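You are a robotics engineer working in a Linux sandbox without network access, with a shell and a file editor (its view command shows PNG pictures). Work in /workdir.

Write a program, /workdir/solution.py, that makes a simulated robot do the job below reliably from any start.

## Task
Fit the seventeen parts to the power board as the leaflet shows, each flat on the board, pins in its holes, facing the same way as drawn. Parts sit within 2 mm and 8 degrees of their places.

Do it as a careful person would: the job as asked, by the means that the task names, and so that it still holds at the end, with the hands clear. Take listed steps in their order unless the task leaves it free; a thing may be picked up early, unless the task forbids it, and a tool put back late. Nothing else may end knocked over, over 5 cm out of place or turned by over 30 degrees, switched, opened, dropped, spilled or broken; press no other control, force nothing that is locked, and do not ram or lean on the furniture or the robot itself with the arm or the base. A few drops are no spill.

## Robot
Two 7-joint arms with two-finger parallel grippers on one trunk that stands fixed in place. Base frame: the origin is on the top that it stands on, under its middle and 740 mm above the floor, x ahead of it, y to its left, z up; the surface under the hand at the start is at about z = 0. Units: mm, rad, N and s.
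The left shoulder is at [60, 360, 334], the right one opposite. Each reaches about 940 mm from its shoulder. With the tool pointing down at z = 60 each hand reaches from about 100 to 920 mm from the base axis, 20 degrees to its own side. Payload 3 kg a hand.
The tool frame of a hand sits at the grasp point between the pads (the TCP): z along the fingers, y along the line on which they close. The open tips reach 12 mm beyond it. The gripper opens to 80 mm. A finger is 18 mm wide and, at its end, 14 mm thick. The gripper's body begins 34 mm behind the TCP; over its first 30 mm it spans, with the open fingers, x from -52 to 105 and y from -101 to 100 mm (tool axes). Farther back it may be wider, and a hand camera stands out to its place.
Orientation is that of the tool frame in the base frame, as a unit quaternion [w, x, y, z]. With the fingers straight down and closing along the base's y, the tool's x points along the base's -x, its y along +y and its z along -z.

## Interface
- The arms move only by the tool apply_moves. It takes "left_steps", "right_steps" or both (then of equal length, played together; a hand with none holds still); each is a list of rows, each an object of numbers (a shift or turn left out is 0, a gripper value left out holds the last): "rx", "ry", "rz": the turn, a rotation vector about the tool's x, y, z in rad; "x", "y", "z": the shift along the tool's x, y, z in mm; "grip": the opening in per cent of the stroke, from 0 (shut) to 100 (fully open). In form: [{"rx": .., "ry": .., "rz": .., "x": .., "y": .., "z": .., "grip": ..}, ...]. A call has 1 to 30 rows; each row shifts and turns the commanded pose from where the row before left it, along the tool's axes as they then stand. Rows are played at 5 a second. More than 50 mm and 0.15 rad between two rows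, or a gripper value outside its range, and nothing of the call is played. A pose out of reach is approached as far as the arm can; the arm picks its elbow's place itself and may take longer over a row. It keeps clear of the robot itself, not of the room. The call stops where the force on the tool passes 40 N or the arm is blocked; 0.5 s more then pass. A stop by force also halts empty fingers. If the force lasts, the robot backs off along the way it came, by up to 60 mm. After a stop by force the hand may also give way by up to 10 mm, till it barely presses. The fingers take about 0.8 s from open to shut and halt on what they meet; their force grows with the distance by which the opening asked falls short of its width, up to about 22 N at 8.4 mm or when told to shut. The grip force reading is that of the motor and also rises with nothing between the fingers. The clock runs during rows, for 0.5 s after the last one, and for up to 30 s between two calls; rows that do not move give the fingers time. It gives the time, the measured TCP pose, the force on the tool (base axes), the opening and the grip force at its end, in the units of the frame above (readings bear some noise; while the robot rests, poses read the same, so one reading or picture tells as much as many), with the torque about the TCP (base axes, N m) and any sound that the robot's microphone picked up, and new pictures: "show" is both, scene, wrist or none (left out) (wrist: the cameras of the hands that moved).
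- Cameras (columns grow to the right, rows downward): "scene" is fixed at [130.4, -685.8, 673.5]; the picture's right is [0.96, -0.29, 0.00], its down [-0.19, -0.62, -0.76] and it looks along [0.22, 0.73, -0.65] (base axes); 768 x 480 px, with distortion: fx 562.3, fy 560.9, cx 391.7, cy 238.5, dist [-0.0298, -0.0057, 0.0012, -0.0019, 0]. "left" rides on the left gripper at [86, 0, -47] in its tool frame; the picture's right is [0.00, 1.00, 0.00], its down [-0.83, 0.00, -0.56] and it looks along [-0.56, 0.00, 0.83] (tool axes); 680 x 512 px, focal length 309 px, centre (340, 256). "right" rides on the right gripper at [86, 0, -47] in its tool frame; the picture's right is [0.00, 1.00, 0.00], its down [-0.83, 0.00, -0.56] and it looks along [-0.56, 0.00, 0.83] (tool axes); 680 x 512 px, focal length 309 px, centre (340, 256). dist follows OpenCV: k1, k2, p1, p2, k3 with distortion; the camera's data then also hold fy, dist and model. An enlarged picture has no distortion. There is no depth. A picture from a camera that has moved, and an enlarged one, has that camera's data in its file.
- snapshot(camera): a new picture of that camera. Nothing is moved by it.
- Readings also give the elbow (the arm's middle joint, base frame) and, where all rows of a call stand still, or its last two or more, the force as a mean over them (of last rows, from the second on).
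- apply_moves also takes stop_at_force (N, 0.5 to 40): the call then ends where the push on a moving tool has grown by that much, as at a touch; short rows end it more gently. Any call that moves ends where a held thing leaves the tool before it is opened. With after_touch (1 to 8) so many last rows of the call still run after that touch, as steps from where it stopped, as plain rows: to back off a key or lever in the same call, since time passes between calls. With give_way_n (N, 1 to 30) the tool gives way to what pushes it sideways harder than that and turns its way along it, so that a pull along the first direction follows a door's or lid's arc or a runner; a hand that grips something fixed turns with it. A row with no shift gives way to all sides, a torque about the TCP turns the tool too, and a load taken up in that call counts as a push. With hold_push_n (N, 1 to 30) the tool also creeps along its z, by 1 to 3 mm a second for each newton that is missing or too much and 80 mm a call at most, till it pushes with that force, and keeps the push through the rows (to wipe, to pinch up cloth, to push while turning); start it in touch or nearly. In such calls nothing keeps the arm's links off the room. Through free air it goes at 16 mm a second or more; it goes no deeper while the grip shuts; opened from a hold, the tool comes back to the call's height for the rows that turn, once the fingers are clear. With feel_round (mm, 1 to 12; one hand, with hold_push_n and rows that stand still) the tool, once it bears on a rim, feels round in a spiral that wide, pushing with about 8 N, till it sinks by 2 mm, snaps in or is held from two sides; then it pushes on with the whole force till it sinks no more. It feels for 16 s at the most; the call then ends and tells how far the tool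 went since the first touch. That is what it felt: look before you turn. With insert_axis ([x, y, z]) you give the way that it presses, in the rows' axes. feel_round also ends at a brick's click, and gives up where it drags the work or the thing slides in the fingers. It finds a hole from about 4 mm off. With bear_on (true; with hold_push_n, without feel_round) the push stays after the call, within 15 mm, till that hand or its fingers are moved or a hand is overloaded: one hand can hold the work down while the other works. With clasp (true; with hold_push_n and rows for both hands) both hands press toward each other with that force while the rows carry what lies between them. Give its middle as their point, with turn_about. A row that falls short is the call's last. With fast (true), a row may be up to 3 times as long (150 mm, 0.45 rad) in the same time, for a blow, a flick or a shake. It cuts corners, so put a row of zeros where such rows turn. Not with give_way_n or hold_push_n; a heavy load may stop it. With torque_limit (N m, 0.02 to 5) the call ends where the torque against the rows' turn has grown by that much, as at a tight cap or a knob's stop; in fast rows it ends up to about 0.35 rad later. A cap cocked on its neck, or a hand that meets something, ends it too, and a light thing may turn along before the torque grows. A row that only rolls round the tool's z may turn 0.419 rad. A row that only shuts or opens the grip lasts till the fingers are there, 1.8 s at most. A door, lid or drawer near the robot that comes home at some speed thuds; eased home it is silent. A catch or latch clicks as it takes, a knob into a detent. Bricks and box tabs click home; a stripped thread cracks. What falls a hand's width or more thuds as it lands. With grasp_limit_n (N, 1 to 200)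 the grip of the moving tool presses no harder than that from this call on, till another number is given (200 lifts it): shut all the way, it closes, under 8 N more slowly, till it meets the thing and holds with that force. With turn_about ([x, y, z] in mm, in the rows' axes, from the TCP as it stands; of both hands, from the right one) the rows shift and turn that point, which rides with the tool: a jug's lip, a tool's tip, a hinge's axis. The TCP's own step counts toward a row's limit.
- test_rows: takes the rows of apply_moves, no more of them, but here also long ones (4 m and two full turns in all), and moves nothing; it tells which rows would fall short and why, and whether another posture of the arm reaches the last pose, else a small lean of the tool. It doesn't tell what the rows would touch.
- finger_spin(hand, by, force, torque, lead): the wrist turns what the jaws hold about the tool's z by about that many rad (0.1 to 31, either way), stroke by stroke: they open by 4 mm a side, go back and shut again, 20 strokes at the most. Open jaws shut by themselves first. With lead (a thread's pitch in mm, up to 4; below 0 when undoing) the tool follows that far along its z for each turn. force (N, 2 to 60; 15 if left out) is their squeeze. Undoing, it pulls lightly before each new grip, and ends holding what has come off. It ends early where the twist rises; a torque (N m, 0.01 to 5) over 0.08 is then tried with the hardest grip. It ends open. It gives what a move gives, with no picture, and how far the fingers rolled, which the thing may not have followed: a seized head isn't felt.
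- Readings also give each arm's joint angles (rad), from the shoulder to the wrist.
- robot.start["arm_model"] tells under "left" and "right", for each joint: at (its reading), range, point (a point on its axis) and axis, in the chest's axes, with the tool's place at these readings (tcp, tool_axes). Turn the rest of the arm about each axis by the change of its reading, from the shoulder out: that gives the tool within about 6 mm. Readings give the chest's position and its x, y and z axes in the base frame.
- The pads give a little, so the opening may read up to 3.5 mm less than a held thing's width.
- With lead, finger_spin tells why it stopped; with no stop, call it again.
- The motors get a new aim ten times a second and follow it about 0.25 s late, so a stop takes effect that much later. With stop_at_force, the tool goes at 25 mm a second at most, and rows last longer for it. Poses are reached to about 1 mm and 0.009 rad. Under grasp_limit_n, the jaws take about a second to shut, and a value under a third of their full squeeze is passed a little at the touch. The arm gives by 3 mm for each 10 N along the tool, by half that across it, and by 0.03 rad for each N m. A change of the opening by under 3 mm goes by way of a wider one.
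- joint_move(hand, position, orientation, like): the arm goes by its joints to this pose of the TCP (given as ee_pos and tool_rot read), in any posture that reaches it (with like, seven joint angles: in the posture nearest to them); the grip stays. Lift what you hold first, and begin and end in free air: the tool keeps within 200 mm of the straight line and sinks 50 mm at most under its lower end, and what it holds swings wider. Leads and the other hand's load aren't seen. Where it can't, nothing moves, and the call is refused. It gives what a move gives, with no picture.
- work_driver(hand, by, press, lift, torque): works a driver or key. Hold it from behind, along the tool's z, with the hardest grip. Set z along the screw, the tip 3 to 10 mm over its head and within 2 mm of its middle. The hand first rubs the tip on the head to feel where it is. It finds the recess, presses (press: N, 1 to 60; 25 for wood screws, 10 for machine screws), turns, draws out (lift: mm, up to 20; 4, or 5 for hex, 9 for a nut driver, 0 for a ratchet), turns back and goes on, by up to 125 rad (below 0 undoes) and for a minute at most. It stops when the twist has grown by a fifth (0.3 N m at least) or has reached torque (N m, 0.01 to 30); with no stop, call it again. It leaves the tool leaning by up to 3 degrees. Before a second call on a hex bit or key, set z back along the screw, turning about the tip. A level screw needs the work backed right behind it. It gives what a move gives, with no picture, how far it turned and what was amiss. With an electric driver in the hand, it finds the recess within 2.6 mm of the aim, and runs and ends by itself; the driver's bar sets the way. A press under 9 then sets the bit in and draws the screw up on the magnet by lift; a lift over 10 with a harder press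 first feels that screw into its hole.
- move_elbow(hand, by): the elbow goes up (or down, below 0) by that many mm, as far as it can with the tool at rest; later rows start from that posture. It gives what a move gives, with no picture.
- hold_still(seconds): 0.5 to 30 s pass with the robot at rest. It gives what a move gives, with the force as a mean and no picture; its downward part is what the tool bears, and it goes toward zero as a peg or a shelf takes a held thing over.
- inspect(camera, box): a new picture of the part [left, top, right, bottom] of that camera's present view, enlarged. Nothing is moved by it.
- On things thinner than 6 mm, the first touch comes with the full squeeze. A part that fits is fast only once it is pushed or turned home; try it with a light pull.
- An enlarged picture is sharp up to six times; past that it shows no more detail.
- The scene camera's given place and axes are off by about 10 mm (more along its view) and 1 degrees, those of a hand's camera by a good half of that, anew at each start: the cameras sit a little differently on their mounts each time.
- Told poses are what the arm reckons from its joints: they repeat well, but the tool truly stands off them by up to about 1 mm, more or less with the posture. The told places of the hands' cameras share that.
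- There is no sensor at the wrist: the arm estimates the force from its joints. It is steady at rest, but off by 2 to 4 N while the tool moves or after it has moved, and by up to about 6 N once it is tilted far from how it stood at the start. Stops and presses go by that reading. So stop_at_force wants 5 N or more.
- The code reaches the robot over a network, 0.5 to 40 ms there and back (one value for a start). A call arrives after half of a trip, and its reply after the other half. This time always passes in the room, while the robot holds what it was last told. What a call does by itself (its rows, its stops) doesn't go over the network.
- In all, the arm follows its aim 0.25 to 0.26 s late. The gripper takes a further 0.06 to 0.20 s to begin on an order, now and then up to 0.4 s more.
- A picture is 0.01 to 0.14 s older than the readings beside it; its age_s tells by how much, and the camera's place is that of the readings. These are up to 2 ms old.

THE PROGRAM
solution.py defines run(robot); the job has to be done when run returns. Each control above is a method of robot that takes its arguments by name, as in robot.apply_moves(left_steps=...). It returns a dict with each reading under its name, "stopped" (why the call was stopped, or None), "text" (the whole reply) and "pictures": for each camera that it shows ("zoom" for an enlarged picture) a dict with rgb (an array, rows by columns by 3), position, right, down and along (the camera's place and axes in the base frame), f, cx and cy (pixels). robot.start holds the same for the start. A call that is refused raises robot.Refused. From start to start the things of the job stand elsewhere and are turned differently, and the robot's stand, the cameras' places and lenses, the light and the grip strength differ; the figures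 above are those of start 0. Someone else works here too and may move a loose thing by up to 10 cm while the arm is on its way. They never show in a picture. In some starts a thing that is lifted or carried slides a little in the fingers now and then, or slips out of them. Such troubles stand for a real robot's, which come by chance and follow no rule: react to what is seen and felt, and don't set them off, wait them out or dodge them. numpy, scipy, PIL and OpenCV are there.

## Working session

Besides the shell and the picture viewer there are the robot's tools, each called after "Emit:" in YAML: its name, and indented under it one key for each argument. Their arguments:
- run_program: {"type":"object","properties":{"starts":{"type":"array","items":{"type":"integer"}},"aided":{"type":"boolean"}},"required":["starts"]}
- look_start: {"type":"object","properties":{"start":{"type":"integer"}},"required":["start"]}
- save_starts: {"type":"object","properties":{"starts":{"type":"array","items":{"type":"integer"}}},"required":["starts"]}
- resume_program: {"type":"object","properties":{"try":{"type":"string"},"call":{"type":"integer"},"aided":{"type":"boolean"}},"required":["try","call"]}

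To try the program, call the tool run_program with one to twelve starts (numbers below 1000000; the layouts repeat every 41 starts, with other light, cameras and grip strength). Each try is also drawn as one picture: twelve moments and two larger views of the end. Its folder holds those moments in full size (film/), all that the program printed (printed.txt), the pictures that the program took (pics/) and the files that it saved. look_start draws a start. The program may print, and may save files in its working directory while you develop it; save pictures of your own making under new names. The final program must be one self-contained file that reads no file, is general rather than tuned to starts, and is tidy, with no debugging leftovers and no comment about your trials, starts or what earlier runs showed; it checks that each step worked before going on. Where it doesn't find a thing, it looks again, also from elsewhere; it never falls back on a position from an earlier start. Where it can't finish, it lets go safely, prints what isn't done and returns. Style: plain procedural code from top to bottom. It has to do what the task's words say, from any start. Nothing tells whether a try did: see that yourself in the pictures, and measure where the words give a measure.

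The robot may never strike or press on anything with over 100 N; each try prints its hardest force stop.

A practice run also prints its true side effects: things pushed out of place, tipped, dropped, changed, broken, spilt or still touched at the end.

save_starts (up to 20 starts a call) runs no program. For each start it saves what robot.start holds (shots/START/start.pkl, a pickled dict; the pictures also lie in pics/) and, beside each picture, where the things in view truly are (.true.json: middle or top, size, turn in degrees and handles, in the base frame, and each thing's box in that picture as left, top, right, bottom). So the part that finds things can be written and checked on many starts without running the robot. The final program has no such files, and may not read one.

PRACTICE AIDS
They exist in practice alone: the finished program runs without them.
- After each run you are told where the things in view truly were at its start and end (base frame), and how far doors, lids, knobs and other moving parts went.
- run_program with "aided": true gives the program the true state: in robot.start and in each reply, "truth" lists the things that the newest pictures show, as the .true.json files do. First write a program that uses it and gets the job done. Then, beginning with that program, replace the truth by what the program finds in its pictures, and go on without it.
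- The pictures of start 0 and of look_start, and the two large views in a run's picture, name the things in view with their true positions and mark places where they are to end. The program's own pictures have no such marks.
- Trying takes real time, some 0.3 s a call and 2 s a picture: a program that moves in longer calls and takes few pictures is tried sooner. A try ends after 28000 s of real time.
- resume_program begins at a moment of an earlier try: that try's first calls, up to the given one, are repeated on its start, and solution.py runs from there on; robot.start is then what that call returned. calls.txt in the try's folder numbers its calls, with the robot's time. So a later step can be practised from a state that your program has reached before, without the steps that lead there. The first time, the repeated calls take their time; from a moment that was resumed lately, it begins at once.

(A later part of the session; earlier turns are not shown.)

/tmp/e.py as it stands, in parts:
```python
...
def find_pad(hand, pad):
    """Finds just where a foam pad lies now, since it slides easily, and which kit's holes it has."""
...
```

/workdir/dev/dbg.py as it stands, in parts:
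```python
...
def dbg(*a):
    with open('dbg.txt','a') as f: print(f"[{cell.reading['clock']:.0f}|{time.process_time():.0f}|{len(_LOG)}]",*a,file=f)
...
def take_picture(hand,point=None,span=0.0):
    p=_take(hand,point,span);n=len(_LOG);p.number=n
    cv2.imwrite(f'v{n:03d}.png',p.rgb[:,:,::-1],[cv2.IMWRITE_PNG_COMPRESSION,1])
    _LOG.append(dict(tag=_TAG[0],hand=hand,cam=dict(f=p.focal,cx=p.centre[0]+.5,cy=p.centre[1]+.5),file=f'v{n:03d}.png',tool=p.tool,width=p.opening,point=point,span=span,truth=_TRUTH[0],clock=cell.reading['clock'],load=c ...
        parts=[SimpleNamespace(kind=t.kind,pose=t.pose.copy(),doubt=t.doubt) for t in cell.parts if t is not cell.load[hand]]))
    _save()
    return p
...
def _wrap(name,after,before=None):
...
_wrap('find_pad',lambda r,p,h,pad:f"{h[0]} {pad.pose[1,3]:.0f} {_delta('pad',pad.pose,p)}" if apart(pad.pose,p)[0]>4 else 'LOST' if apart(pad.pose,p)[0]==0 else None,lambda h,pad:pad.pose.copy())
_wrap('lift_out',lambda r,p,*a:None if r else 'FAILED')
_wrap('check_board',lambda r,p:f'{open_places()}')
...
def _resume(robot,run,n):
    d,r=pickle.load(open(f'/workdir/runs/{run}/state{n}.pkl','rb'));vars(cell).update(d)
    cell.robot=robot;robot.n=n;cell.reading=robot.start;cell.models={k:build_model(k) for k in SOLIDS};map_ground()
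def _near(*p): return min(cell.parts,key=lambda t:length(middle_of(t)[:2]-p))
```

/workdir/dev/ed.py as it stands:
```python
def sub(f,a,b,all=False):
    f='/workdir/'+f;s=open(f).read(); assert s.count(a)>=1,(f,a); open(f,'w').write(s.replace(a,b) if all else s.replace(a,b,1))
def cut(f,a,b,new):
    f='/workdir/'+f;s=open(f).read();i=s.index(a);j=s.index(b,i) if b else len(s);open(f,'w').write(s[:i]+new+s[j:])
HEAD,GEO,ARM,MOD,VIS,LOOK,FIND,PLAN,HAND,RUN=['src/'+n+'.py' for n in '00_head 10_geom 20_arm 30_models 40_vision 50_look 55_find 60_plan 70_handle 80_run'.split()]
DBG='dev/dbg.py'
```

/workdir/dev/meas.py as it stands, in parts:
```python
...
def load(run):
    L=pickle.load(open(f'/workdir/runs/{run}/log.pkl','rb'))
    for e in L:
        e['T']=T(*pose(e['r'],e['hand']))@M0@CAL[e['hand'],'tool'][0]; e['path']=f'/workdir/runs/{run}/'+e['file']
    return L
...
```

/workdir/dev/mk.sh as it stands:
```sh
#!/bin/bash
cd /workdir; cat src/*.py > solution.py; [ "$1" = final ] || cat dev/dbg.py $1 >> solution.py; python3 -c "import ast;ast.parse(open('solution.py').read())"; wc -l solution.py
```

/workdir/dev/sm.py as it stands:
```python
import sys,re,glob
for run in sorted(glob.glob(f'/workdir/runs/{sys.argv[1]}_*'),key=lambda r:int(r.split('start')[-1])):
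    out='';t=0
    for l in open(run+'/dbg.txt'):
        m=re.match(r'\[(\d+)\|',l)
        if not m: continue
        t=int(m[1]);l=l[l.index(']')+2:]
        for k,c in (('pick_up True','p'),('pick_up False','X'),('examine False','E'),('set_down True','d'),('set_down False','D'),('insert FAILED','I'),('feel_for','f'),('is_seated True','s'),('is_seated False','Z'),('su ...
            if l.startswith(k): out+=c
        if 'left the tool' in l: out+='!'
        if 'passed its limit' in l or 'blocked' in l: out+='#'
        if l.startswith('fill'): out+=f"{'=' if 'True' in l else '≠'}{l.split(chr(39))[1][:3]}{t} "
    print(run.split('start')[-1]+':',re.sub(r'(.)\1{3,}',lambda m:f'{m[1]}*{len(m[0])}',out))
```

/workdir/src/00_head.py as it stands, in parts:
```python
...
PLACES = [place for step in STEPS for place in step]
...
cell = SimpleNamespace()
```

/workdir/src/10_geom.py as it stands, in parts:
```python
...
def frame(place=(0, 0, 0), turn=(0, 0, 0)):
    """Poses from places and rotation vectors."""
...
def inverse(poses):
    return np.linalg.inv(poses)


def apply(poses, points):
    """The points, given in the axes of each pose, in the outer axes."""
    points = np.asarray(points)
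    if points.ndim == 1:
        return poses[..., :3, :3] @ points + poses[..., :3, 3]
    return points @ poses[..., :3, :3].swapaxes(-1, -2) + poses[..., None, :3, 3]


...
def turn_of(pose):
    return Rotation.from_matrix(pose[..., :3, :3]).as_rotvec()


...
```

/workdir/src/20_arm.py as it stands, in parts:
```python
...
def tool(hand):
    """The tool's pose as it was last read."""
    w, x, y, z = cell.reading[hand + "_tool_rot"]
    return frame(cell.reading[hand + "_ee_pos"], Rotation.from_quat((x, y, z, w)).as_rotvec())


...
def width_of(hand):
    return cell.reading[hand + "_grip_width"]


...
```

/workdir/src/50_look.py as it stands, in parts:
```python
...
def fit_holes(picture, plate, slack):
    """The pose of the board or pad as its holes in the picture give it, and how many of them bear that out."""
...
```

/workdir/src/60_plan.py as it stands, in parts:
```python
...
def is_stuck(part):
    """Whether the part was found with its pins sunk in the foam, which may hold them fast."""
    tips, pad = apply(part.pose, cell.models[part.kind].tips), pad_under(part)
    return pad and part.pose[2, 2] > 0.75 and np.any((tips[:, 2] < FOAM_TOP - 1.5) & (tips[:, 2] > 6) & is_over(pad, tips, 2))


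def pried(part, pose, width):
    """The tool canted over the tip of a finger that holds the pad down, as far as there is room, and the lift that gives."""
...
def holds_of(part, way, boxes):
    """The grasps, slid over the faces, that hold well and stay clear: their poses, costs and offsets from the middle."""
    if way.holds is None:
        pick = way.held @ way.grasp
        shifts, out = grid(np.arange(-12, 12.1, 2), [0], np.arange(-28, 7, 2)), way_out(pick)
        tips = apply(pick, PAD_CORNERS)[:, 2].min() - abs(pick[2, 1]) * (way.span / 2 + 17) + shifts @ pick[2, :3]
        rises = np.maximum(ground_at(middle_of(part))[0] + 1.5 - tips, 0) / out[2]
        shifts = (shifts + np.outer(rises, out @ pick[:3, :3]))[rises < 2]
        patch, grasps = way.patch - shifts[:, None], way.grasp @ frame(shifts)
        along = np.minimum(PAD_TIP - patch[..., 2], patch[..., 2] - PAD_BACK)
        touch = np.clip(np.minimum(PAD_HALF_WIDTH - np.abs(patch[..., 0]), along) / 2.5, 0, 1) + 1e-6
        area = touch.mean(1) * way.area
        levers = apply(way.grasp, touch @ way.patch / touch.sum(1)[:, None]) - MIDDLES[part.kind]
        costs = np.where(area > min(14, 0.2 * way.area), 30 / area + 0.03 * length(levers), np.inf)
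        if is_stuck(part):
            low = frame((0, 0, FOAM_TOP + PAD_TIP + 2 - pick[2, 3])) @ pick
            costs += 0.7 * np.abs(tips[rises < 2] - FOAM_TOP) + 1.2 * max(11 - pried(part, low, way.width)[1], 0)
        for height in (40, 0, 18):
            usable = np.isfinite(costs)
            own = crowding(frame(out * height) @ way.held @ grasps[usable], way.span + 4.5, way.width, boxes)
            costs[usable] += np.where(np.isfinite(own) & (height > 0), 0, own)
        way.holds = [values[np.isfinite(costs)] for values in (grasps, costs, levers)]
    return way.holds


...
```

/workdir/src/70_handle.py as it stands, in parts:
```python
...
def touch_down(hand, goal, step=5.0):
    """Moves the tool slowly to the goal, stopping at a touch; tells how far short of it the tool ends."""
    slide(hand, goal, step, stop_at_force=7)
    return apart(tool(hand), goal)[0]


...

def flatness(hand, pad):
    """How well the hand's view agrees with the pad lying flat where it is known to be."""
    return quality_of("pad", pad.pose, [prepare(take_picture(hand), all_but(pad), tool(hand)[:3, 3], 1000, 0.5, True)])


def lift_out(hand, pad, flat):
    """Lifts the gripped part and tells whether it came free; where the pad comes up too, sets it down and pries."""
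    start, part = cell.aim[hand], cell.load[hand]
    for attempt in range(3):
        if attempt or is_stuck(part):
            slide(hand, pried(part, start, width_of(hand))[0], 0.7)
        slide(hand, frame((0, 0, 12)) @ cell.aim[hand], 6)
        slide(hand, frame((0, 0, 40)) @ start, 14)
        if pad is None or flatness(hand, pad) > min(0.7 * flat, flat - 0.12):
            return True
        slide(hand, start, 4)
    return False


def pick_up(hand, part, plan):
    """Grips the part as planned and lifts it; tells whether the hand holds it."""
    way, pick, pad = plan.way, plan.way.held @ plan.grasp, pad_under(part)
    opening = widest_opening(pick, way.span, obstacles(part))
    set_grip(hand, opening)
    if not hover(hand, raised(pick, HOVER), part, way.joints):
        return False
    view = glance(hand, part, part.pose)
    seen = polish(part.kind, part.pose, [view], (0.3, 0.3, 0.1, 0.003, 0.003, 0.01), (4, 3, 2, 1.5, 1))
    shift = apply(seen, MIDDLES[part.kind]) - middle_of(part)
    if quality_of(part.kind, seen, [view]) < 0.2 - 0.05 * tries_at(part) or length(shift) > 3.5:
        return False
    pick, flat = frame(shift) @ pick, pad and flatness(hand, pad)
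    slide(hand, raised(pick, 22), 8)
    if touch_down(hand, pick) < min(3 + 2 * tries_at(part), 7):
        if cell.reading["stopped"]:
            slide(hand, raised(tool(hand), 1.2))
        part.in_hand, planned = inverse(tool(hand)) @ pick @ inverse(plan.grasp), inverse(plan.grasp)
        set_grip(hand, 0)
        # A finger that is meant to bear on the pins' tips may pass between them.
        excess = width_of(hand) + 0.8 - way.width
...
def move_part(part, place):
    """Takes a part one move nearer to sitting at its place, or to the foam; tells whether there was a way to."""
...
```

```bash
cd /workdir; python3 - <<'E'
exec(open('/workdir/dev/ed.py').read())
sub(PLAN,'''max(11 - pried(part, low, way.width)[1], 0)
''','''max(11 - pried(part, low, way.width)[1], 0)
            costs += 6 * (np.ptp(cell.models[part.kind].tips @ way.grasp[:3, 1]) < 6)
''')
E
cat > /tmp/x.py <<'E'
_sl=slide
def slide(h,goal,step=35.0,**k):
    if step!=.7: return _sl(h,goal,step,**k)
    T=cell.aim[h];d=turn_of(inverse(T)@goal)
    for s in (0,.25,.5,.75,1):
        if s: _sl(h,frame((goal-T)[:3,3]*s)@T@frame(turn=d*s),step)
        _TAG[0]='a1';take_picture(h,apply(tool(h),np.array([0,0,10.])),60)
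        t=[t for t in _TRUTH[0] if 'red' in t['name']]
        dbg(s,tool(h)[:3,3],'F',cell.reading[h+'_contact_force'],'M',cell.reading[h+'_moment'],'w',width_of(h),t and (t[0]['centre'],t[0].get('tilt')))
def _run(robot):
    _resume(robot,'017_start2',80);move_part(_near(371,-108),PLACES[2]);find_pad('left',cell.fixtures[2])
E
dev/mk.sh /tmp/x.py
```

```text
2143 solution.py
```

Emit:
resume_program:
  try: "017_start2"
  call: 80
  aided: true

```text
start 2: the program ran to its end; ended at 154 s after 63 calls; force stops 3, the hardest at 40 N; side effects: none; picture: runs/020_start2/film.png
truly, at the start (base frame, mm): heat sink middle [196.0, 239.0, 7.0], turned -46.0 degrees; heat sink middle [434.0, 357.0, 7.0], turned 16.0 degrees; transformer middle [371.0, 522.0, 18.0], turned 64.0 degrees; striped relay middle [312.0, 277.0, 8.0], turned 85.0 degrees; striped relay middle [415.0, 485.0, 11.0], turned 6.0 degrees; striped relay middle [405.0, 298.0, 11.0], turned -4.0 degrees; terminal block middle [220.0, 139.0, 7.0], turned -41.0 degrees; terminal block middle [198.0, 439.0, 7.0], turned -72.0 degrees; terminal block middle [240.0, 290.0, 9.0], turned -175.0 degrees; can capacitor middle [290.0, -239.0, 11.0], turned -6.0 degrees; can capacitor middle [212.0, -190.0, 11.0], turned -166.0 degrees; ring choke middle [208.0, 51.0, 15.0], turned 122.0 degrees; film capacitor middle [248.0, -35.0, 13.0], turned -25.0 degrees; film capacitor middle [413.0, 107.0, 6.0], turned 67.0 degrees; round buzzer middle [436.0, -128.0, 8.0], turned -3.0 degrees; wide white socket middle [366.0, -243.0, 5.0], turned -16.0 degrees
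truly, at the end (base frame, mm): heat sink middle [196.0, 239.0, 7.0], turned -46.0 degrees; heat sink middle [434.0, 357.0, 7.0], turned 16.0 degrees; transformer middle [371.0, 522.0, 18.0], turned 64.0 degrees; striped relay middle [312.0, 277.0, 8.0], turned 85.0 degrees; striped relay middle [415.0, 485.0, 11.0], turned 6.0 degrees; striped relay middle [405.0, 298.0, 11.0], turned -4.0 degrees; terminal block middle [220.0, 139.0, 7.0], turned -41.0 degrees; terminal block middle [198.0, 439.0, 7.0], turned -72.0 degrees; terminal block middle [240.0, 290.0, 9.0], turned -175.0 degrees; can capacitor middle [290.0, -239.0, 11.0], turned -6.0 degrees; can capacitor middle [212.0, -190.0, 11.0], turned -166.0 degrees; ring choke middle [208.0, 51.0, 15.0], turned 122.0 degrees; film capacitor middle [229.0, -31.0, 6.0], turned 158.0 degrees; film capacitor middle [413.0, 107.0, 6.0], turned 67.0 degrees; round buzzer middle [436.0, -128.0, 8.0], turned -3.0 degrees; wide white socket middle [366.0, -243.0, 5.0], turned -16.0 degrees
154 10 27
```

```bash
cd /workdir; r=$(ls runs | tail -1); echo $r; cut -c1-200 runs/$r/dbg.txt
```

```text
020_start2
[92|1|0] -- move 80 red so[371, -108, 25]t2y86
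[102|5|3] examine True l red so[371, -109, 25]t1y86 q0.73 l29 moved [1.0, 3.0] ERR[-0.7, 0.0, 1.2]t1y-0
[112|7|5] pried lift 10.8 a31
[112|7|6] 0 [ 374.4 -109.3   34.8] F [-2.3, -2.2, 0.1] M [-0.15, 0.48, 0.12] w 14.0 ([372.0, -108.0, 22.0], 0)
[114|7|7] 0.25 [ 376.  -112.    35.6] F [-0.7, 1.8, 6.6] M [-0.37, -0.01, 0.43] w 14.4 ([373.0, -110.0, 23.0], 4)
[115|7|8] 0.5 [ 377.7 -114.4   37.7] F [1.0, 0.0, 10.9] M [-0.14, -0.22, 0.35] w 14.4 ([374.0, -110.0, 23.0], 8)
[116|8|9] 0.75 [ 378.3 -117.5   39.4] F [-3.7, 2.5, 16.0] M [-0.07, -0.13, 0.45] w 14.0 ([373.0, -111.0, 23.0], 10)
[116|8|9] STOPPED 102 apply_moves stopped in row 4 (left hand): the held thing left the tool; the commanded pose is now the measured one
[118|8|10] 1 [ 378.6 -118.2   38.2] F [-2.5, -1.1, 1.0] M [-0.03, -0.27, 0.03] w 0.0 ([368.0, -101.0, 23.0], 5)
[120|8|11] STOPPED 107 apply_moves stopped in row 10 (left hand): the force on the tool passed its limit at 40 N (the readings are from after the stop); the commanded pose is now the measured one
[123|8|12] 0 [ 377.  -110.2   41.8] F [-1.7, 0.3, 1.0] M [-0.1, -0.19, 0.09] w 0.0 ([367.0, -101.0, 22.0], 0)
[124|8|13] 0.25 [ 377.8 -112.3   40.4] F [-1.4, 1.4, 4.1] M [-0.22, -0.59, 0.27] w 0.0 ([366.0, -101.0, 22.0], 0)
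[126|8|14] 0.5 [ 377.6 -114.1   38.8] F [-1.1, -1.0, 1.4] M [-0.09, -0.06, 0.09] w 0.0 ([365.0, -100.0, 22.0], 1)
[127|8|15] 0.75 [ 377.7 -115.4   36.5] F [-1.8, 1.4, 4.5] M [-0.21, -0.11, 0.25] w 0.0 ([363.0, -100.0, 22.0], 0)
[129|8|15] SHORT 115 left [4.27, 0.01] [ 376.7 -116.9   33. ] [0.68, 1.02, 0.39, 1.33, -0.21, 1.6, 0.88] []
[129|8|16] 1 [ 378.  -117.7   37. ] F [-3.9, 2.5, 12.9] M [-0.26, -0.23, 0.15] w 0.0 ([363.0, -100.0, 22.0], 0)
[130|8|16] SHORT 117 left [4.75, 0.0] [ 378.  -117.7   49. ] [0.68, 1.0, 0.39, 1.34, -0.21, 1.6, 0.88] []
[131|8|17] STOPPED 120 apply_moves stopped in row 10 (left hand): the force on the tool passed its limit at 40 N (the readings are from after the stop); the commanded pose is now the measured one
[134|8|18] 0 [ 374.8 -109.4   40.4] F [-2.0, 1.8, 0.4] M [-0.26, -0.21, 0.29] w 0.0 ([363.0, -100.0, 22.0], 0)
[135|8|19] 0.25 [ 376.  -111.7   39.3] F [-1.1, -0.2, 1.1] M [-0.01, -0.16, 0.18] w 0.0 ([363.0, -100.0, 22.0], 1)
[137|8|20] 0.5 [ 376.7 -113.5   37.4] F [-1.5, 0.2, 0.8] M [-0.16, -0.14, 0.12] w 0.0 ([362.0, -99.0, 22.0], 0)
[138|8|21] 0.75 [ 376.9 -115.    36.4] F [-2.3, 1.5, 5.3] M [-0.13, -0.08, 0.21] w 0.0 ([361.0, -99.0, 22.0], 0)
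[140|8|21] SHORT 128 left [4.22, 0.0] [ 376.7 -116.9   33. ] [0.7, 1.02, 0.36, 1.32, -0.2, 1.6, 0.87] []
[140|8|22] 1 [ 377.1 -117.2   37.2] F [-3.3, 2.9, 11.1] M [-0.07, -0.13, 0.08] w 0.0 ([362.0, -99.0, 22.0], 0)
[141|8|22] SHORT 130 left [4.12, 0.0] [ 377.1 -117.2   49.2] [0.7, 1.0, 0.37, 1.34, -0.19, 1.6, 0.87] []
[142|8|23] STOPPED 133 apply_moves stopped in row 10 (left hand): the force on the tool passed its limit at 40 N (the readings are from after the stop); the commanded pose is now the measured one
[145|8|23] lift_out FAILED
[149|9|24] find_pad l -125 [-10.1, 8.3, -0.0, -0.0, 0.0, 1.4]
[153|9|26] look_again [ 371. -109.   25.] 17 new ['red so[360, -99, 25]t3y86']
[153|9|26] pick_up False #86 BOARD c7.3 w14/14 t33,1>19 l-15 q[0.81, 0.72, 0.42, 0.42, 0.42] w28.1
```

```bash
cd /workdir; python3 - <<'E'
exec(open('/workdir/dev/ed.py').read())
sub(PLAN,'''            costs += 6 * (np.ptp(cell.models[part.kind].tips @ way.grasp[:3, 1]) < 6)
''','''            costs += 0.4 * min(np.ptp(cell.models[part.kind].tips @ way.grasp[:3, 1]), 8)
''')
cut(HAND,'def flatness(','def pick_up(','''def holes_seen(hand, pad):
    """How many holes of the pad show as they would if it lay flat, about where it is known to be."""
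    return fit_holes(take_picture(hand), pad, (5, 5, 0.1, 1e-4, 1e-4, 0.05))[1] if pad else 0


def lift_out(hand, pad, holes):
    """Lifts the gripped part and tells whether it came free; where the pad comes up too, sets it down and pries."""
    start, part = cell.aim[hand], cell.load[hand]
    for prying in (True,) if is_stuck(part) else (False, True):
        if prying:
            slide(hand, pried(part, start, width_of(hand))[0], 0.35)
        slide(hand, frame((0, 0, 12)) @ cell.aim[hand], 6)
        slide(hand, frame((0, 0, 40)) @ start, 14)
        if holes < 5 or width_of(hand) < 4 or holes_seen(hand, pad) > holes / 3:
            return True
        touch_down(hand, start)
    return False


''')
sub(HAND,'pick, flat = frame(shift) @ pick, pad and flatness(hand, pad)','pick, holes = frame(shift) @ pick, holes_seen(hand, pad)')
sub(HAND,'lift_out(hand, pad, flat)','lift_out(hand, pad, holes)')
sub(DBG,"_wrap('lift_out'","_wrap('holes_seen',lambda r,p,h,pad:pad and r)\n_wrap('lift_out'")
E
sed -i 's/step!=.7/step!=.35/;s/(0,.25,.5,.75,1)/(0,.2,.4,.6,.8,1)/' /tmp/x.py; dev/mk.sh /tmp/x.py
```

```text
2144 solution.py
```

Emit:
resume_program:
  try: "017_start2"
  call: 80
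  aided: true

```text
start 2: the program ran to its end; ended at 151 s after 48 calls; force stops 0; side effects: none; picture: runs/021_start2/film.png
truly, at the start (base frame, mm): heat sink middle [196.0, 239.0, 7.0], turned -46.0 degrees; heat sink middle [434.0, 357.0, 7.0], turned 16.0 degrees; transformer middle [371.0, 522.0, 18.0], turned 64.0 degrees; striped relay middle [312.0, 277.0, 8.0], turned 85.0 degrees; striped relay middle [415.0, 485.0, 11.0], turned 6.0 degrees; striped relay middle [405.0, 298.0, 11.0], turned -4.0 degrees; terminal block middle [220.0, 139.0, 7.0], turned -41.0 degrees; terminal block middle [198.0, 439.0, 7.0], turned -72.0 degrees; terminal block middle [240.0, 290.0, 9.0], turned -175.0 degrees; can capacitor middle [290.0, -239.0, 11.0], turned -6.0 degrees; can capacitor middle [212.0, -190.0, 11.0], turned -166.0 degrees; ring choke middle [208.0, 51.0, 15.0], turned 122.0 degrees; film capacitor middle [248.0, -35.0, 13.0], turned -25.0 degrees; film capacitor middle [413.0, 107.0, 6.0], turned 67.0 degrees; round buzzer middle [436.0, -128.0, 8.0], turned -3.0 degrees; wide white socket middle [366.0, -243.0, 5.0], turned -16.0 degrees
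truly, at the end (base frame, mm): heat sink middle [196.0, 239.0, 7.0], turned -46.0 degrees; heat sink middle [434.0, 357.0, 7.0], turned 16.0 degrees; transformer middle [371.0, 522.0, 18.0], turned 64.0 degrees; striped relay middle [312.0, 277.0, 8.0], turned 85.0 degrees; striped relay middle [415.0, 485.0, 11.0], turned 6.0 degrees; striped relay middle [405.0, 298.0, 11.0], turned -4.0 degrees; terminal block middle [220.0, 139.0, 7.0], turned -41.0 degrees; terminal block middle [198.0, 439.0, 7.0], turned -72.0 degrees; terminal block middle [240.0, 290.0, 9.0], turned -175.0 degrees; can capacitor middle [290.0, -239.0, 11.0], turned -6.0 degrees; can capacitor middle [212.0, -190.0, 11.0], turned -166.0 degrees; ring choke middle [208.0, 51.0, 15.0], turned 122.0 degrees; film capacitor middle [248.0, -35.0, 13.0], turned -25.0 degrees; film capacitor middle [413.0, 107.0, 6.0], turned 67.0 degrees; round buzzer middle [436.0, -128.0, 8.0], turned -3.0 degrees; wide white socket middle [366.0, -243.0, 5.0], turned -16.0 degrees
151 8 18
```

```bash
cd /workdir; r=$(ls runs | tail -1); echo $r; cut -c1-200 runs/$r/dbg.txt
```

```text
021_start2
[92|1|0] -- move 80 red so[371, -108, 25]t2y86
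[107|5|3] examine True r red so[371, -109, 24]t0y86 q0.68 l27 moved [1.0, 3.0] ERR[-0.6, 0.2, 0.1]t0y0
[114|7|5] holes_seen 17
[117|7|5] pried lift 9.6 a31
[117|7|6] 0 [ 371.5 -109.7   31.7] F [3.6, 2.0, -0.1] M [-0.04, -0.25, -0.05] w 9.4 ([372.0, -109.0, 22.0], 0)
[119|7|7] 0.2 [ 370.1 -109.4   33.3] F [2.5, 1.2, 2.1] M [-0.02, 0.49, 0.11] w 9.4 ([371.0, -108.0, 24.0], 3)
[121|7|8] 0.4 [ 368.2 -109.    36.5] F [2.3, -0.5, 2.7] M [0.11, 0.69, 0.06] w 9.4 ([370.0, -108.0, 27.0], 7)
[123|7|9] 0.6 [ 366.5 -108.7   36.4] F [0.4, 2.0, 3.2] M [0.09, 0.63, -0.02] w 9.4 ([369.0, -108.0, 27.0], 13)
[125|7|10] 0.8 [ 365.5 -109.2   37. ] F [1.4, 1.3, 6.2] M [0.06, 0.32, 0.07] w 9.4 ([369.0, -109.0, 28.0], 22)
[126|7|11] 1 [ 363.1 -109.2   38.4] F [0.0, -0.1, 5.7] M [0.1, 0.25, -0.07] w 9.4 ([368.0, -109.0, 30.0], 29)
[129|7|12] holes_seen 18
[129|7|12] pick_up True #88 BOARD c7.1 w10/10 t0,0>-0 l0 q[0.78] w9.4
[129|7|13] measure_hold [] [0.1, -0.2, 0.3, -0.0, 0.0, 0.0] ERR[0.0, -0.8, 0.5]t-1y1
[129|7|13] plan_end BOARD c1.4 w10/10 t0,-0>-0 l0
[132|7|14] fit_holes 29 [ 0.5 -1.2 -0.3]
[132|7|15] measure_hold [] [-0.0, 0.0, -0.1, -0.0, 0.1, 0.0] ERR[-0.2, -0.9, 0.6]t-2y-0
[137|7|15] touch_down [ 0.3 -0.4  1.5] F[0.7, 1.4, 0.7] stop
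[137|8|16] measure_hold [] [0.1, -0.1, 0.1, -0.0, -0.1, 0.0] ERR[0.3, -0.5, 0.8]t-1y1
[139|8|16] press_home [0.1 0.3 0. ] F[1.1, 2.3, 0.4] w9.4
[141|8|17] is_seated True [0.69, 0.69] ERR[-0.3, -0.7, 0.6]t0y1
```

```bash
cd /workdir; echo "_LIMIT[0]=2200" > /tmp/x.py; dev/mk.sh /tmp/x.py; rm -rf /tmp/src_bak3; cp -r src /tmp/src_bak3; df -h /workdir | tail -1; du -sh runs
```

```text
2134 solution.py
/dev/vda        252G  6.3G   75G   8% /
4.8G	runs
```

Emit:
run_program:
  starts: [0,1,2,3,4,6]
  aided: true

```text
start 0: the program ran to its end; ended at 1479 s after 1205 calls; force stops 1, the hardest at 40 N; side effects: none; picture: runs/022_start0/film.png
truly, at the start (base frame, mm): heat sink middle [253.0, 431.0, 16.0], turned 28.0 degrees; heat sink middle [474.0, 347.0, 7.0], turned 95.0 degrees; transformer middle [321.0, 476.0, 18.0], turned -9.0 degrees; striped relay middle [221.0, 307.0, 10.0], turned -38.0 degrees; striped relay middle [201.0, 382.0, 11.0], turned -106.0 degrees; striped relay middle [173.0, 234.0, 11.0], turned -25.0 degrees; terminal block middle [359.0, 227.0, 7.0], turned 32.0 degrees; terminal block middle [201.0, 418.0, 7.0], turned 86.0 degrees; terminal block middle [233.0, 236.0, 7.0], turned -13.0 degrees; can capacitor middle [171.0, -71.0, 11.0], turned -46.0 degrees; can capacitor middle [353.0, -247.0, 32.0], turned -155.0 degrees; ring choke middle [368.0, -327.0, 15.0], turned 51.0 degrees; film capacitor middle [217.0, -90.0, 6.0], turned 90.0 degrees; film capacitor middle [221.0, 75.0, 6.0], turned 116.0 degrees; round buzzer middle [419.0, -212.0, 8.0], turned -76.0 degrees; wide white socket middle [225.0, 147.0, 10.0], turned 64.0 degrees
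truly, at the end (base frame, mm): heat sink middle [363.0, 158.0, 41.0], turned -89.0 degrees; heat sink middle [363.0, 104.0, 41.0], turned -90.0 degrees; transformer middle [361.0, 48.0, 37.0], turned -90.0 degrees; striped relay middle [312.0, 86.0, 30.0], turned -89.0 degrees; striped relay middle [312.0, 124.0, 30.0], turned -89.0 degrees; striped relay middle [312.0, 162.0, 30.0], turned -90.0 degrees; terminal block middle [263.0, 162.0, 30.0], turned -90.0 degrees; terminal block middle [263.0, 124.0, 30.0], turned -90.0 degrees; terminal block middle [263.0, 86.0, 30.0], turned -89.0 degrees; can capacitor middle [364.0, -5.0, 38.0], turned -90.0 degrees; can capacitor middle [324.0, -27.0, 38.0], turned -90.0 degrees; ring choke middle [312.0, 48.0, 35.0], turned 90.0 degrees; film capacitor middle [267.0, 16.0, 32.0], turned 90.0 degrees; film capacitor middle [267.0, 48.0, 32.0], turned 90.0 degrees; round buzzer middle [315.0, 12.0, 28.0], turned -89.0 degrees; wide white socket middle [286.0, -25.0, 28.0], turned 90.0 degrees
All seventeen parts are fitted.
1479 181 324

start 1: the program ran to its end; ended at 2121 s after 1520 calls; force stops 3, the hardest at 40 N; side effects: none; picture: runs/022_start1/film.png
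truly, at the start (base frame, mm): heat sink middle [304.0, 472.0, 7.0], turned -177.0 degrees; heat sink middle [146.0, 67.0, 7.0], turned 51.0 degrees; transformer middle [248.0, 441.0, 18.0], turned 84.0 degrees; striped relay middle [361.0, 231.0, 11.0], turned -137.0 degrees; striped relay middle [187.0, 230.0, 8.0], turned -103.0 degrees; striped relay middle [361.0, 331.0, 11.0], turned -114.0 degrees; terminal block middle [152.0, 191.0, 7.0], turned -95.0 degrees; terminal block middle [376.0, 294.0, 11.0], turned -69.0 degrees; can capacitor middle [149.0, -253.0, 11.0], turned -114.0 degrees; can capacitor middle [378.0, -98.0, 11.0], turned 94.0 degrees; ring choke middle [387.0, -223.0, 15.0], turned -61.0 degrees; film capacitor middle [285.0, -332.0, 6.0], turned -118.0 degrees; film capacitor middle [121.0, -10.0, 6.0], turned 64.0 degrees; round buzzer middle [150.0, -212.0, 8.0], turned -110.0 degrees; wide white socket middle [387.0, 35.0, 9.0], turned 47.0 degrees; small red socket middle [158.0, -69.0, 5.0], turned -107.0 degrees
truly, at the end (base frame, mm): heat sink middle [313.0, 104.0, 41.0], turned -90.0 degrees; heat sink middle [313.0, 158.0, 41.0], turned -90.0 degrees; transformer middle [311.0, 48.0, 37.0], turned -90.0 degrees; striped relay middle [262.0, 124.0, 30.0], turned -90.0 degrees; striped relay middle [262.0, 86.0, 30.0], turned -90.0 degrees; striped relay middle [262.0, 162.0, 30.0], turned -90.0 degrees; terminal block middle [213.0, 86.0, 30.0], turned -90.0 degrees; terminal block middle [213.0, 124.0, 30.0], turned -91.0 degrees; terminal block middle [213.0, 162.0, 30.0], turned -90.0 degrees; can capacitor middle [274.0, -27.0, 38.0], turned -91.0 degrees; can capacitor middle [314.0, -5.0, 38.0], turned -87.0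 degrees; ring choke middle [262.0, 48.0, 35.0], turned -90.0 degrees; film capacitor middle [217.0, 16.0, 32.0], turned -91.0 degrees; film capacitor middle [217.0, 48.0, 32.0], turned 90.0 degrees; round buzzer middle [265.0, 12.0, 28.0], turned -88.0 degrees; wide white socket middle [236.0, -25.0, 28.0], turned 90.0 degrees
All seventeen parts are fitted.
2121 229 407

start 2: the program ran to its end; ended at 1120 s after 896 calls; force stops 0; side effects: none; picture: runs/022_start2/film.png
truly, at the start (base frame, mm): heat sink middle [196.0, 239.0, 7.0], turned -46.0 degrees; heat sink middle [434.0, 357.0, 7.0], turned 16.0 degrees; transformer middle [371.0, 522.0, 18.0], turned 64.0 degrees; striped relay middle [312.0, 277.0, 8.0], turned 85.0 degrees; striped relay middle [415.0, 485.0, 11.0], turned 6.0 degrees; striped relay middle [405.0, 298.0, 11.0], turned -4.0 degrees; terminal block middle [220.0, 139.0, 7.0], turned -41.0 degrees; terminal block middle [198.0, 439.0, 7.0], turned -72.0 degrees; terminal block middle [240.0, 290.0, 9.0], turned -175.0 degrees; can capacitor middle [290.0, -239.0, 11.0], turned -6.0 degrees; can capacitor middle [212.0, -190.0, 11.0], turned -166.0 degrees; ring choke middle [208.0, 51.0, 15.0], turned 122.0 degrees; film capacitor middle [248.0, -35.0, 13.0], turned -25.0 degrees; film capacitor middle [413.0, 107.0, 6.0], turned 67.0 degrees; round buzzer middle [436.0, -128.0, 8.0], turned -3.0 degrees; wide white socket middle [366.0, -243.0, 5.0], turned -16.0 degrees
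truly, at the end (base frame, mm): heat sink middle [363.0, 154.0, 41.0], turned -90.0 degrees; heat sink middle [363.0, 208.0, 41.0], turned -90.0 degrees; transformer middle [361.0, 98.0, 37.0], turned -90.0 degrees; striped relay middle [312.0, 136.0, 30.0], turned -90.0 degrees; striped relay middle [312.0, 212.0, 30.0], turned -90.0 degrees; striped relay middle [312.0, 174.0, 30.0], turned -90.0 degrees; terminal block middle [263.0, 136.0, 30.0], turned -89.0 degrees; terminal block middle [263.0, 174.0, 30.0], turned -90.0 degrees; terminal block middle [263.0, 212.0, 30.0], turned -90.0 degrees; can capacitor middle [324.0, 23.0, 38.0], turned -91.0 degrees; can capacitor middle [364.0, 45.0, 38.0], turned -91.0 degrees; ring choke middle [312.0, 98.0, 35.0], turned 90.0 degrees; film capacitor middle [267.0, 98.0, 32.0], turned 90.0 degrees; film capacitor middle [267.0, 66.0, 32.0], turned 90.0 degrees; round buzzer middle [315.0, 62.0, 28.0], turned -93.0 degrees; wide white socket middle [286.0, 25.0, 28.0], turned 91.0 degrees
All seventeen parts are fitted.
1120 126 246

start 3: the program ran to its end; ended at 2217 s after 1454 calls; force stops 1, the hardest at 40 N; side effects: none; picture: runs/022_start3/film.png
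truly, at the start (base frame, mm): heat sink middle [315.0, 279.0, 25.0], turned 58.0 degrees; heat sink middle [241.0, 362.0, 7.0], turned 119.0 degrees; transformer middle [308.0, 360.0, 18.0], turned 3.0 degrees; striped relay middle [171.0, 249.0, 11.0], turned 115.0 degrees; striped relay middle [418.0, -72.0, 11.0], turned -1.0 degrees; striped relay middle [365.0, 361.0, 11.0], turned 150.0 degrees; terminal block middle [434.0, 42.0, 7.0], turned -53.0 degrees; terminal block middle [210.0, -6.0, 7.0], turned -162.0 degrees; terminal block middle [180.0, 74.0, 7.0], turned -85.0 degrees; can capacitor middle [278.0, -199.0, 11.0], turned 0.0 degrees; can capacitor middle [163.0, -282.0, 11.0], turned -37.0 degrees; ring choke middle [211.0, -174.0, 15.0], turned 150.0 degrees; film capacitor middle [216.0, -303.0, 6.0], turned 19.0 degrees; film capacitor middle [262.0, -418.0, 6.0], turned 176.0 degrees; round buzzer middle [191.0, -216.0, 8.0], turned 122.0 degrees; wide white socket middle [227.0, -76.0, 9.0], turned -106.0 degrees
truly, at the end (base frame, mm): heat sink middle [363.0, 58.0, 41.0], turned -90.0 degrees; heat sink middle [363.0, 4.0, 41.0], turned -90.0 degrees; transformer middle [361.0, -52.0, 37.0], turned -90.0 degrees; striped relay middle [312.0, -14.0, 30.0], turned -90.0 degrees; striped relay middle [312.0, 62.0, 30.0], turned -90.0 degrees; striped relay middle [312.0, 24.0, 30.0], turned -90.0 degrees; terminal block middle [263.0, 24.0, 30.0], turned -91.0 degrees; terminal block middle [263.0, -14.0, 30.0], turned -91.0 degrees; terminal block middle [263.0, 62.0, 30.0], turned -90.0 degrees; can capacitor middle [364.0, -105.0, 38.0], turned -89.0 degrees; can capacitor middle [324.0, -127.0, 38.0], turned -91.0 degrees;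 ring choke middle [312.0, -52.0, 35.0], turned -90.0 degrees; film capacitor middle [267.0, -52.0, 32.0], turned 90.0 degrees; film capacitor middle [267.0, -84.0, 32.0], turned 90.0 degrees; round buzzer middle [315.0, -88.0, 28.0], turned 93.0 degrees; wide white socket middle [286.0, -125.0, 28.0], turned -90.0 degrees
limit
2217 691 433

start 4: the program ran to its end; ended at 2201 s after 1566 calls; force stops 0; side effects: pw terminal0 is still touched; picture: runs/022_start4/film.png
truly, at the start (base frame, mm): heat sink middle [98.0, 132.0, 7.0], turned 145.0 degrees; heat sink middle [282.0, 71.0, 21.0], turned -17.0 degrees; transformer middle [83.0, -31.0, 18.0], turned -56.0 degrees; striped relay middle [316.0, -7.0, 11.0], turned -71.0 degrees; striped relay middle [327.0, 108.0, 11.0], turned 165.0 degrees; terminal block middle [358.0, 184.0, 7.0], turned -72.0 degrees; terminal block middle [305.0, 158.0, 9.0], turned 75.0 degrees; terminal block middle [128.0, 84.0, 7.0], turned 162.0 degrees; can capacitor middle [106.0, -173.0, 11.0], turned -89.0 degrees; can capacitor middle [335.0, -268.0, 11.0], turned 57.0 degrees; ring choke middle [217.0, -445.0, 15.0], turned -37.0 degrees; film capacitor middle [330.0, -430.0, 6.0], turned -161.0 degrees; film capacitor middle [321.0, -70.0, 6.0], turned 167.0 degrees; round buzzer middle [327.0, -136.0, 8.0], turned 21.0 degrees; wide white socket middle [93.0, -225.0, 9.0], turned -76.0 degrees; small red socket middle [180.0, -237.0, 9.0], turned -37.0 degrees
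truly, at the end (base frame, mm): heat sink middle [263.0, -46.0, 41.0], turned -90.0 degrees; heat sink middle [263.0, 8.0, 41.0], turned -90.0 degrees; transformer middle [261.0, -102.0, 37.0], turned -90.0 degrees; striped relay middle [212.0, 12.0, 30.0], turned -90.0 degrees; striped relay middle [212.0, -26.0, 30.0], turned -90.0 degrees; striped relay middle [212.0, -64.0, 30.0], turned -90.0 degrees; terminal block middle [226.0, 145.0, 46.0], turned -92.0 degrees; terminal block middle [163.0, 12.0, 30.0], turned -91.0 degrees; terminal block middle [163.0, -64.0, 30.0], turned -90.0 degrees; can capacitor middle [224.0, -177.0, 38.0], turned -88.0 degrees; can capacitor middle [264.0, -155.0, 38.0], turned -90.0 degrees; ring choke middle [212.0, -102.0, 35.0], turned 90.0 degrees; film capacitor middle [167.0, -134.0, 32.0], turned -90.0 degrees; film capacitor middle [167.0, -102.0, 32.0], turned -90.0 degrees; round buzzer middle [215.0, -138.0, 28.0], turned 87.0 degrees; wide white socket middle [186.0, -175.0, 28.0], turned -90.0 degrees
limit
2201 296 404

start 6: the program ran to its end; ended at 1337 s after 1060 calls; force stops 0; side effects: none; picture: runs/022_start6/film.png
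truly, at the start (base frame, mm): heat sink middle [438.0, 345.0, 16.0], turned -70.0 degrees; heat sink middle [195.0, 387.0, 7.0], turned -85.0 degrees; transformer middle [180.0, 69.0, 18.0], turned -40.0 degrees; striped relay middle [184.0, 264.0, 11.0], turned 85.0 degrees; striped relay middle [216.0, 256.0, 8.0], turned 29.0 degrees; striped relay middle [183.0, 137.0, 11.0], turned -41.0 degrees; terminal block middle [373.0, 178.0, 7.0], turned 94.0 degrees; terminal block middle [209.0, 325.0, 7.0], turned 144.0 degrees; terminal block middle [471.0, 292.0, 7.0], turned -64.0 degrees; can capacitor middle [435.0, -296.0, 11.0], turned 89.0 degrees; can capacitor middle [441.0, -159.0, 11.0], turned 93.0 degrees; ring choke middle [363.0, -173.0, 7.0], turned 179.0 degrees; film capacitor middle [213.0, -175.0, 6.0], turned -86.0 degrees; film capacitor middle [192.0, -92.0, 6.0], turned 136.0 degrees; round buzzer middle [238.0, -251.0, 8.0], turned 115.0 degrees; wide white socket middle [183.0, -144.0, 9.0], turned 149.0 degrees
truly, at the end (base frame, mm): heat sink middle [363.0, 54.0, 41.0], turned -90.0 degrees; heat sink middle [363.0, 108.0, 41.0], turned -90.0 degrees; transformer middle [361.0, -2.0, 37.0], turned -90.0 degrees; striped relay middle [312.0, 74.0, 30.0], turned -90.0 degrees; striped relay middle [312.0, 36.0, 30.0], turned -90.0 degrees; striped relay middle [312.0, 112.0, 30.0], turned -90.0 degrees; terminal block middle [263.0, 112.0, 30.0], turned -90.0 degrees; terminal block middle [263.0, 36.0, 30.0], turned -90.0 degrees; terminal block middle [263.0, 74.0, 30.0], turned -90.0 degrees; can capacitor middle [324.0, -77.0, 38.0], turned -87.0 degrees; can capacitor middle [364.0, -55.0, 38.0], turned -88.0 degrees; ring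 choke middle [312.0, -2.0, 35.0], turned -90.0 degrees; film capacitor middle [267.0, -34.0, 32.0], turned 90.0 degrees; film capacitor middle [267.0, -2.0, 32.0], turned 89.0 degrees; round buzzer middle [315.0, -38.0, 28.0], turned 91.0 degrees; wide white socket middle [286.0, -75.0, 28.0], turned -90.0 degrees
All seventeen parts are fitted.
1337 184 281
```

```bash
cd /workdir; python3 dev/sm.py 022
```

```text
0: Vpsps=buz176 pdpdps=whi297 pdpfs=red370 pdps=ter450 wXpRR#DRdpwIRs=ter538 w*19pRdpsps=ter653 pRRIswXwXps=rel713 wXps=rel757 XwXXXpdpRZ=rel938 ps=cho973 pdps=fil1052 pdps=fil1123 pRs=tra1163 ps=can1207 pdps=can1270 pRs=hea1318 Rpdps=hea1405 s*10Zs*6ps=ter1461 s*17
1: VpRdwXps=buz198 pdps=whi286 pdps=red356 pRRDwDR*5dpsps=ter470 wXpwDwDRRRDR*4dps=ter565 pdpsps=ter671 Xps=rel718 ps=rel749 R#XXpwDwDRRDdpZ=rel932 hXhXps=cho996 pZXXps=fil1140 ps=fil1189 ps=tra1226 pffhIfsps=can1341 ##pdpffIffIffIffIffIffIpfs=can1760 pdpIfs=hea1861 pswXRRpRRRIRRRIwIRRspRRs=hea1987 Zs*16psps=fil2066 s*12ZZsss
2: Vps=buz154 pRRs=whi202 ps=red249 pRdpsps=ter363 pdps=ter432 pRdpsps=ter536 ps=rel568 ps=rel608 pRs=rel652 ps=cho687 ps=fil719 pdps=fil783 ps=tra817 pwIRsps=can882 pdps=can948 pdps=hea1024 pRdps=hea1101 s*17
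3: VpdNps=buz199 pdwXpRs=whi294 NpdNNNpdXEps=red465 Xpdps=ter554 pdpfs=ter644 pdpfsXpRRs=ter773 Xpfs=rel824 XpwIRRIRRIRsXpffIfs=rel980 pffIfs=rel1054 pfs=cho1096 ps=fil1145 pRs=fil1184 ps=tra1224 ps=can1259 pdpffZps=can1437 ps=hea1483 pffIffZEEVEVE≠hea1885 s*11ZEs*4EEVE*5
4: Vpdps=buz210 wXpRs=whi267 wXwXpdpsps=red418 Xpdps=ter520 pdpspRs=ter622 pdpdpdpdpdpdpdpdpdpdpdpd≠ter986 ps=rel1011 ps=rel1046 ps=rel1083 XpR*4fs=cho1156 pdpwIwIsps=fil1251 pRs=fil1292 XXpffIffIffIdps=tra1544 pwDwDwDwDwDwDpdwwwpdpffIfs=can1804 ps=can1840 ps=hea1878 EwXwXpdps=hea1989 s*16pdpdpdpdpdwXp
6: Vpfhspdps=buz253 pdpffIs=whi369 ps=red401 pdpZ=ter466 pdps=ter544 pdpsps=ter647 ps=rel683 pRs=rel723 pdps=rel799 pdpZ=cho874 pdps=fil942 ps=fil988 ps=tra1018 Xpdps=can1109 Xpdpsps=can1223 ps=hea1267 ps=hea1307 s*12Zs*4
```

```bash
cd /workdir; for s in 0 1 2 3 4; do echo == $s; grep -h "find_way NONE\|limit at 40" runs/022_start$s/dbg.txt | awk '{k=$5$6$7$8$9$10$11$12} k!=p{print} {p=k}' | tr -s ' ' | sed 's/, /,/g;s/find_way NONE//;s/: the force.*//' | cut -c1-175 | head -9; done
```

```text
== 0
[465|68|100]  left [0.09,0.06,0.18,2.95,-0.23,0.73,-0.03] [-1.0,0.43,0.99,2.89,2.12,-0.45,0.96] [249.4 321.7 54.7] [210.5 417.3 53. ]
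[486|70|105] STOPPED 383 joint_move stopped (left hand)
[519|73|111]  left [0.1,0.9,0.86,1.94,0.05,0.74,1.23] [-0.46,-0.79,2.24,2.94,0.88,-0.15,1.01] [ 354.6 -161.5 76.4] [252.9 85.7 78. ]
[538|75|116]  left [-0.42,-0.78,2.22,2.95,0.87,-0.13,1.04] [-0.71,-0.35,1.07,2.65,0.46,1.02,-0.02] [247.7 85.9 78.4] [387. 233.5 181.7]
[538|75|116]  left [-0.42,-0.78,2.22,2.95,0.87,-0.13,1.04] [-0.93,-0.31,1.49,2.55,0.0,1.14,-0.57] [247.7 85.9 78.4] [375.1 224.5 172.5]
[538|75|116]  left [-0.42,-0.78,2.22,2.95,0.87,-0.13,1.04] [-1.39,-0.16,0.99,2.61,0.49,1.19,0.28] [247.7 85.9 78.4] [377.6 439.5 172.5]
[538|75|116]  left [-0.42,-0.78,2.22,2.95,0.87,-0.13,1.04] [-1.51,0.34,1.27,2.46,0.13,0.99,0.76] [247.7 85.9 78.4] [458.8 384.9 153.3]
[538|75|116]  left [-0.42,-0.78,2.22,2.95,0.87,-0.13,1.04] [-0.08,-0.65,0.67,2.61,0.36,1.4,-0.22] [247.7 85.9 78.4] [305.4 166.3 296.5]
[538|76|116]  left [-0.42,-0.78,2.22,2.95,0.87,-0.13,1.04] [0.02,-0.39,0.61,2.52,0.22,1.55,-0.07] [247.7 85.9 78.4] [285.6 170.1 276.7]
== 1
[159|57|41]  right [0.44,0.04,-0.08,2.95,0.3,0.74,0.07] [0.12,0.54,0.81,2.66,2.71,-0.5,0.97] [ 238.1 -270.7 58.6] [ 147.6 -212.1 58. ]
[384|73|82]  left [-1.36,0.42,0.92,2.85,2.26,-0.47,0.86] [1.73,0.7,-1.39,2.86,0.99,0.76,1.95] [173.2 469.2 57.8] [335.6 386.4 72.4]
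[485|81|100]  left [0.04,0.05,0.61,2.9,0.07,0.78,0.08] [-0.09,0.61,1.26,2.85,2.03,-0.49,-1.24] [218.4 221.8 64.5] [151.8 190.3 54. ]
[506|84|104]  left [0.9,0.42,-0.17,2.61,-2.68,-0.52,-0.04] [1.0,0.62,0.22,1.86,-0.08,1.07,-2.94] [153. 190.6 59.9] [ 249. -160. 74.4]
[506|84|105]  left [0.9,0.42,-0.17,2.61,-2.68,-0.52,-0.04] [0.5,0.62,0.63,2.09,0.0,0.73,-2.07] [153. 190.6 59.9] [ 253.5 -152.3 74.4]
[787|106|166] STOPPED 629 joint_move stopped (left hand)
[866|116|179]  left [1.18,0.44,0.11,2.65,2.6,-0.54,-3.1] [0.85,0.95,0.45,1.33,-0.3,1.4,0.28] [185.6 227. 61.6] [ 303.6 -232. 76.6]
[866|116|180]  left [1.18,0.44,0.11,2.65,2.6,-0.54,-3.1] [0.39,0.6,0.77,2.22,0.0,0.68,1.11] [185.6 227. 61.6] [ 203.6 -131.8 77. ]
[1348|161|279] STOPPED 1052 joint_move stopped (left hand)
== 2
[842|97|188]  right [-1.58,1.22,1.28,2.82,1.92,-0.35,-0.65] [1.0,0.52,0.04,1.98,-0.2,1.29,-3.31] [ 288.4 -254. 59.8] [325.5 30.6 90.3]
== 3
[254|48|54]  right [0.29,0.15,0.36,2.71,-0.34,0.88,-0.08] [-1.63,1.13,1.21,2.63,2.41,-0.49,-1.28] [ 292. -208.3 69.4] [ 300.6 -314.8 70.3]
[863|108|173]  left [0.15,0.36,1.0,2.88,2.25,-0.44,0.89] [0.23,0.24,0.61,2.76,0.0,0.04,-0.75] [173.9 244. 64. ] [313.3 30.7 76.6]
== 4
[220|68|49]  left [0.42,-0.02,0.68,2.82,0.07,0.63,0.03] [-0.14,-1.29,1.86,2.79,-2.05,-0.3,0.76] [199. 87.3 93.1] [228.2 143.1 80.6]
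[293|75|63]  right [-0.53,0.16,0.71,2.86,0.01,0.74,0.19] [0.9,0.42,0.3,2.68,2.57,-0.5,0.18] [ 275. -293.9 52.5] [ 180.4 -233.8 56.4]
[301|78|66]  right [-0.18,-0.12,1.17,2.94,0.44,0.56,0.03] [0.89,0.41,0.33,2.7,2.53,-0.5,-2.93] [ 216.5 -147.3 77.7] [ 180.9 -235.6 57. ]
[1202|181|234]  right [0.65,1.09,0.6,1.3,0.01,1.66,0.68] [-0.11,0.05,1.32,2.83,-0.29,0.69,-3.24] [258. 186.2 75.4] [166.5 -97. 81.4]
[1598|209|292]  right [0.43,-0.04,0.99,2.96,-0.11,0.8,-3.21] [0.47,0.73,0.71,1.98,0.0,0.55,-1.55] [ 106.1 -174.8 71.9] [268.1 225.3 87. ]
[1598|210|293]  right [0.43,-0.04,0.99,2.96,-0.11,0.8,-3.21] [1.46,0.48,-0.3,2.22,-0.9,0.2,1.59] [ 106.1 -174.8 71.9] [273.2 184.4 86.9]
[1598|210|294]  right [0.43,-0.04,0.99,2.96,-0.11,0.8,-3.21] [0.35,0.6,0.75,2.32,0.0,0.14,-1.1] [ 106.1 -174.8 71.9] [267.9 166.4 86.9]
[1598|211|295]  right [0.43,-0.04,0.99,2.96,-0.11,0.8,-3.21] [0.44,0.65,0.68,2.02,0.0,0.8,-2.05] [ 106.1 -174.8 71.9] [265.7 163.4 87. ]
[1598|212|296]  right [0.43,-0.04,0.99,2.96,-0.11,0.8,-3.21] [1.46,0.55,-0.24,2.22,-0.31,-0.04,0.58] [ 106.1 -174.8 71.9] [253.3 226.4 87. ]
```

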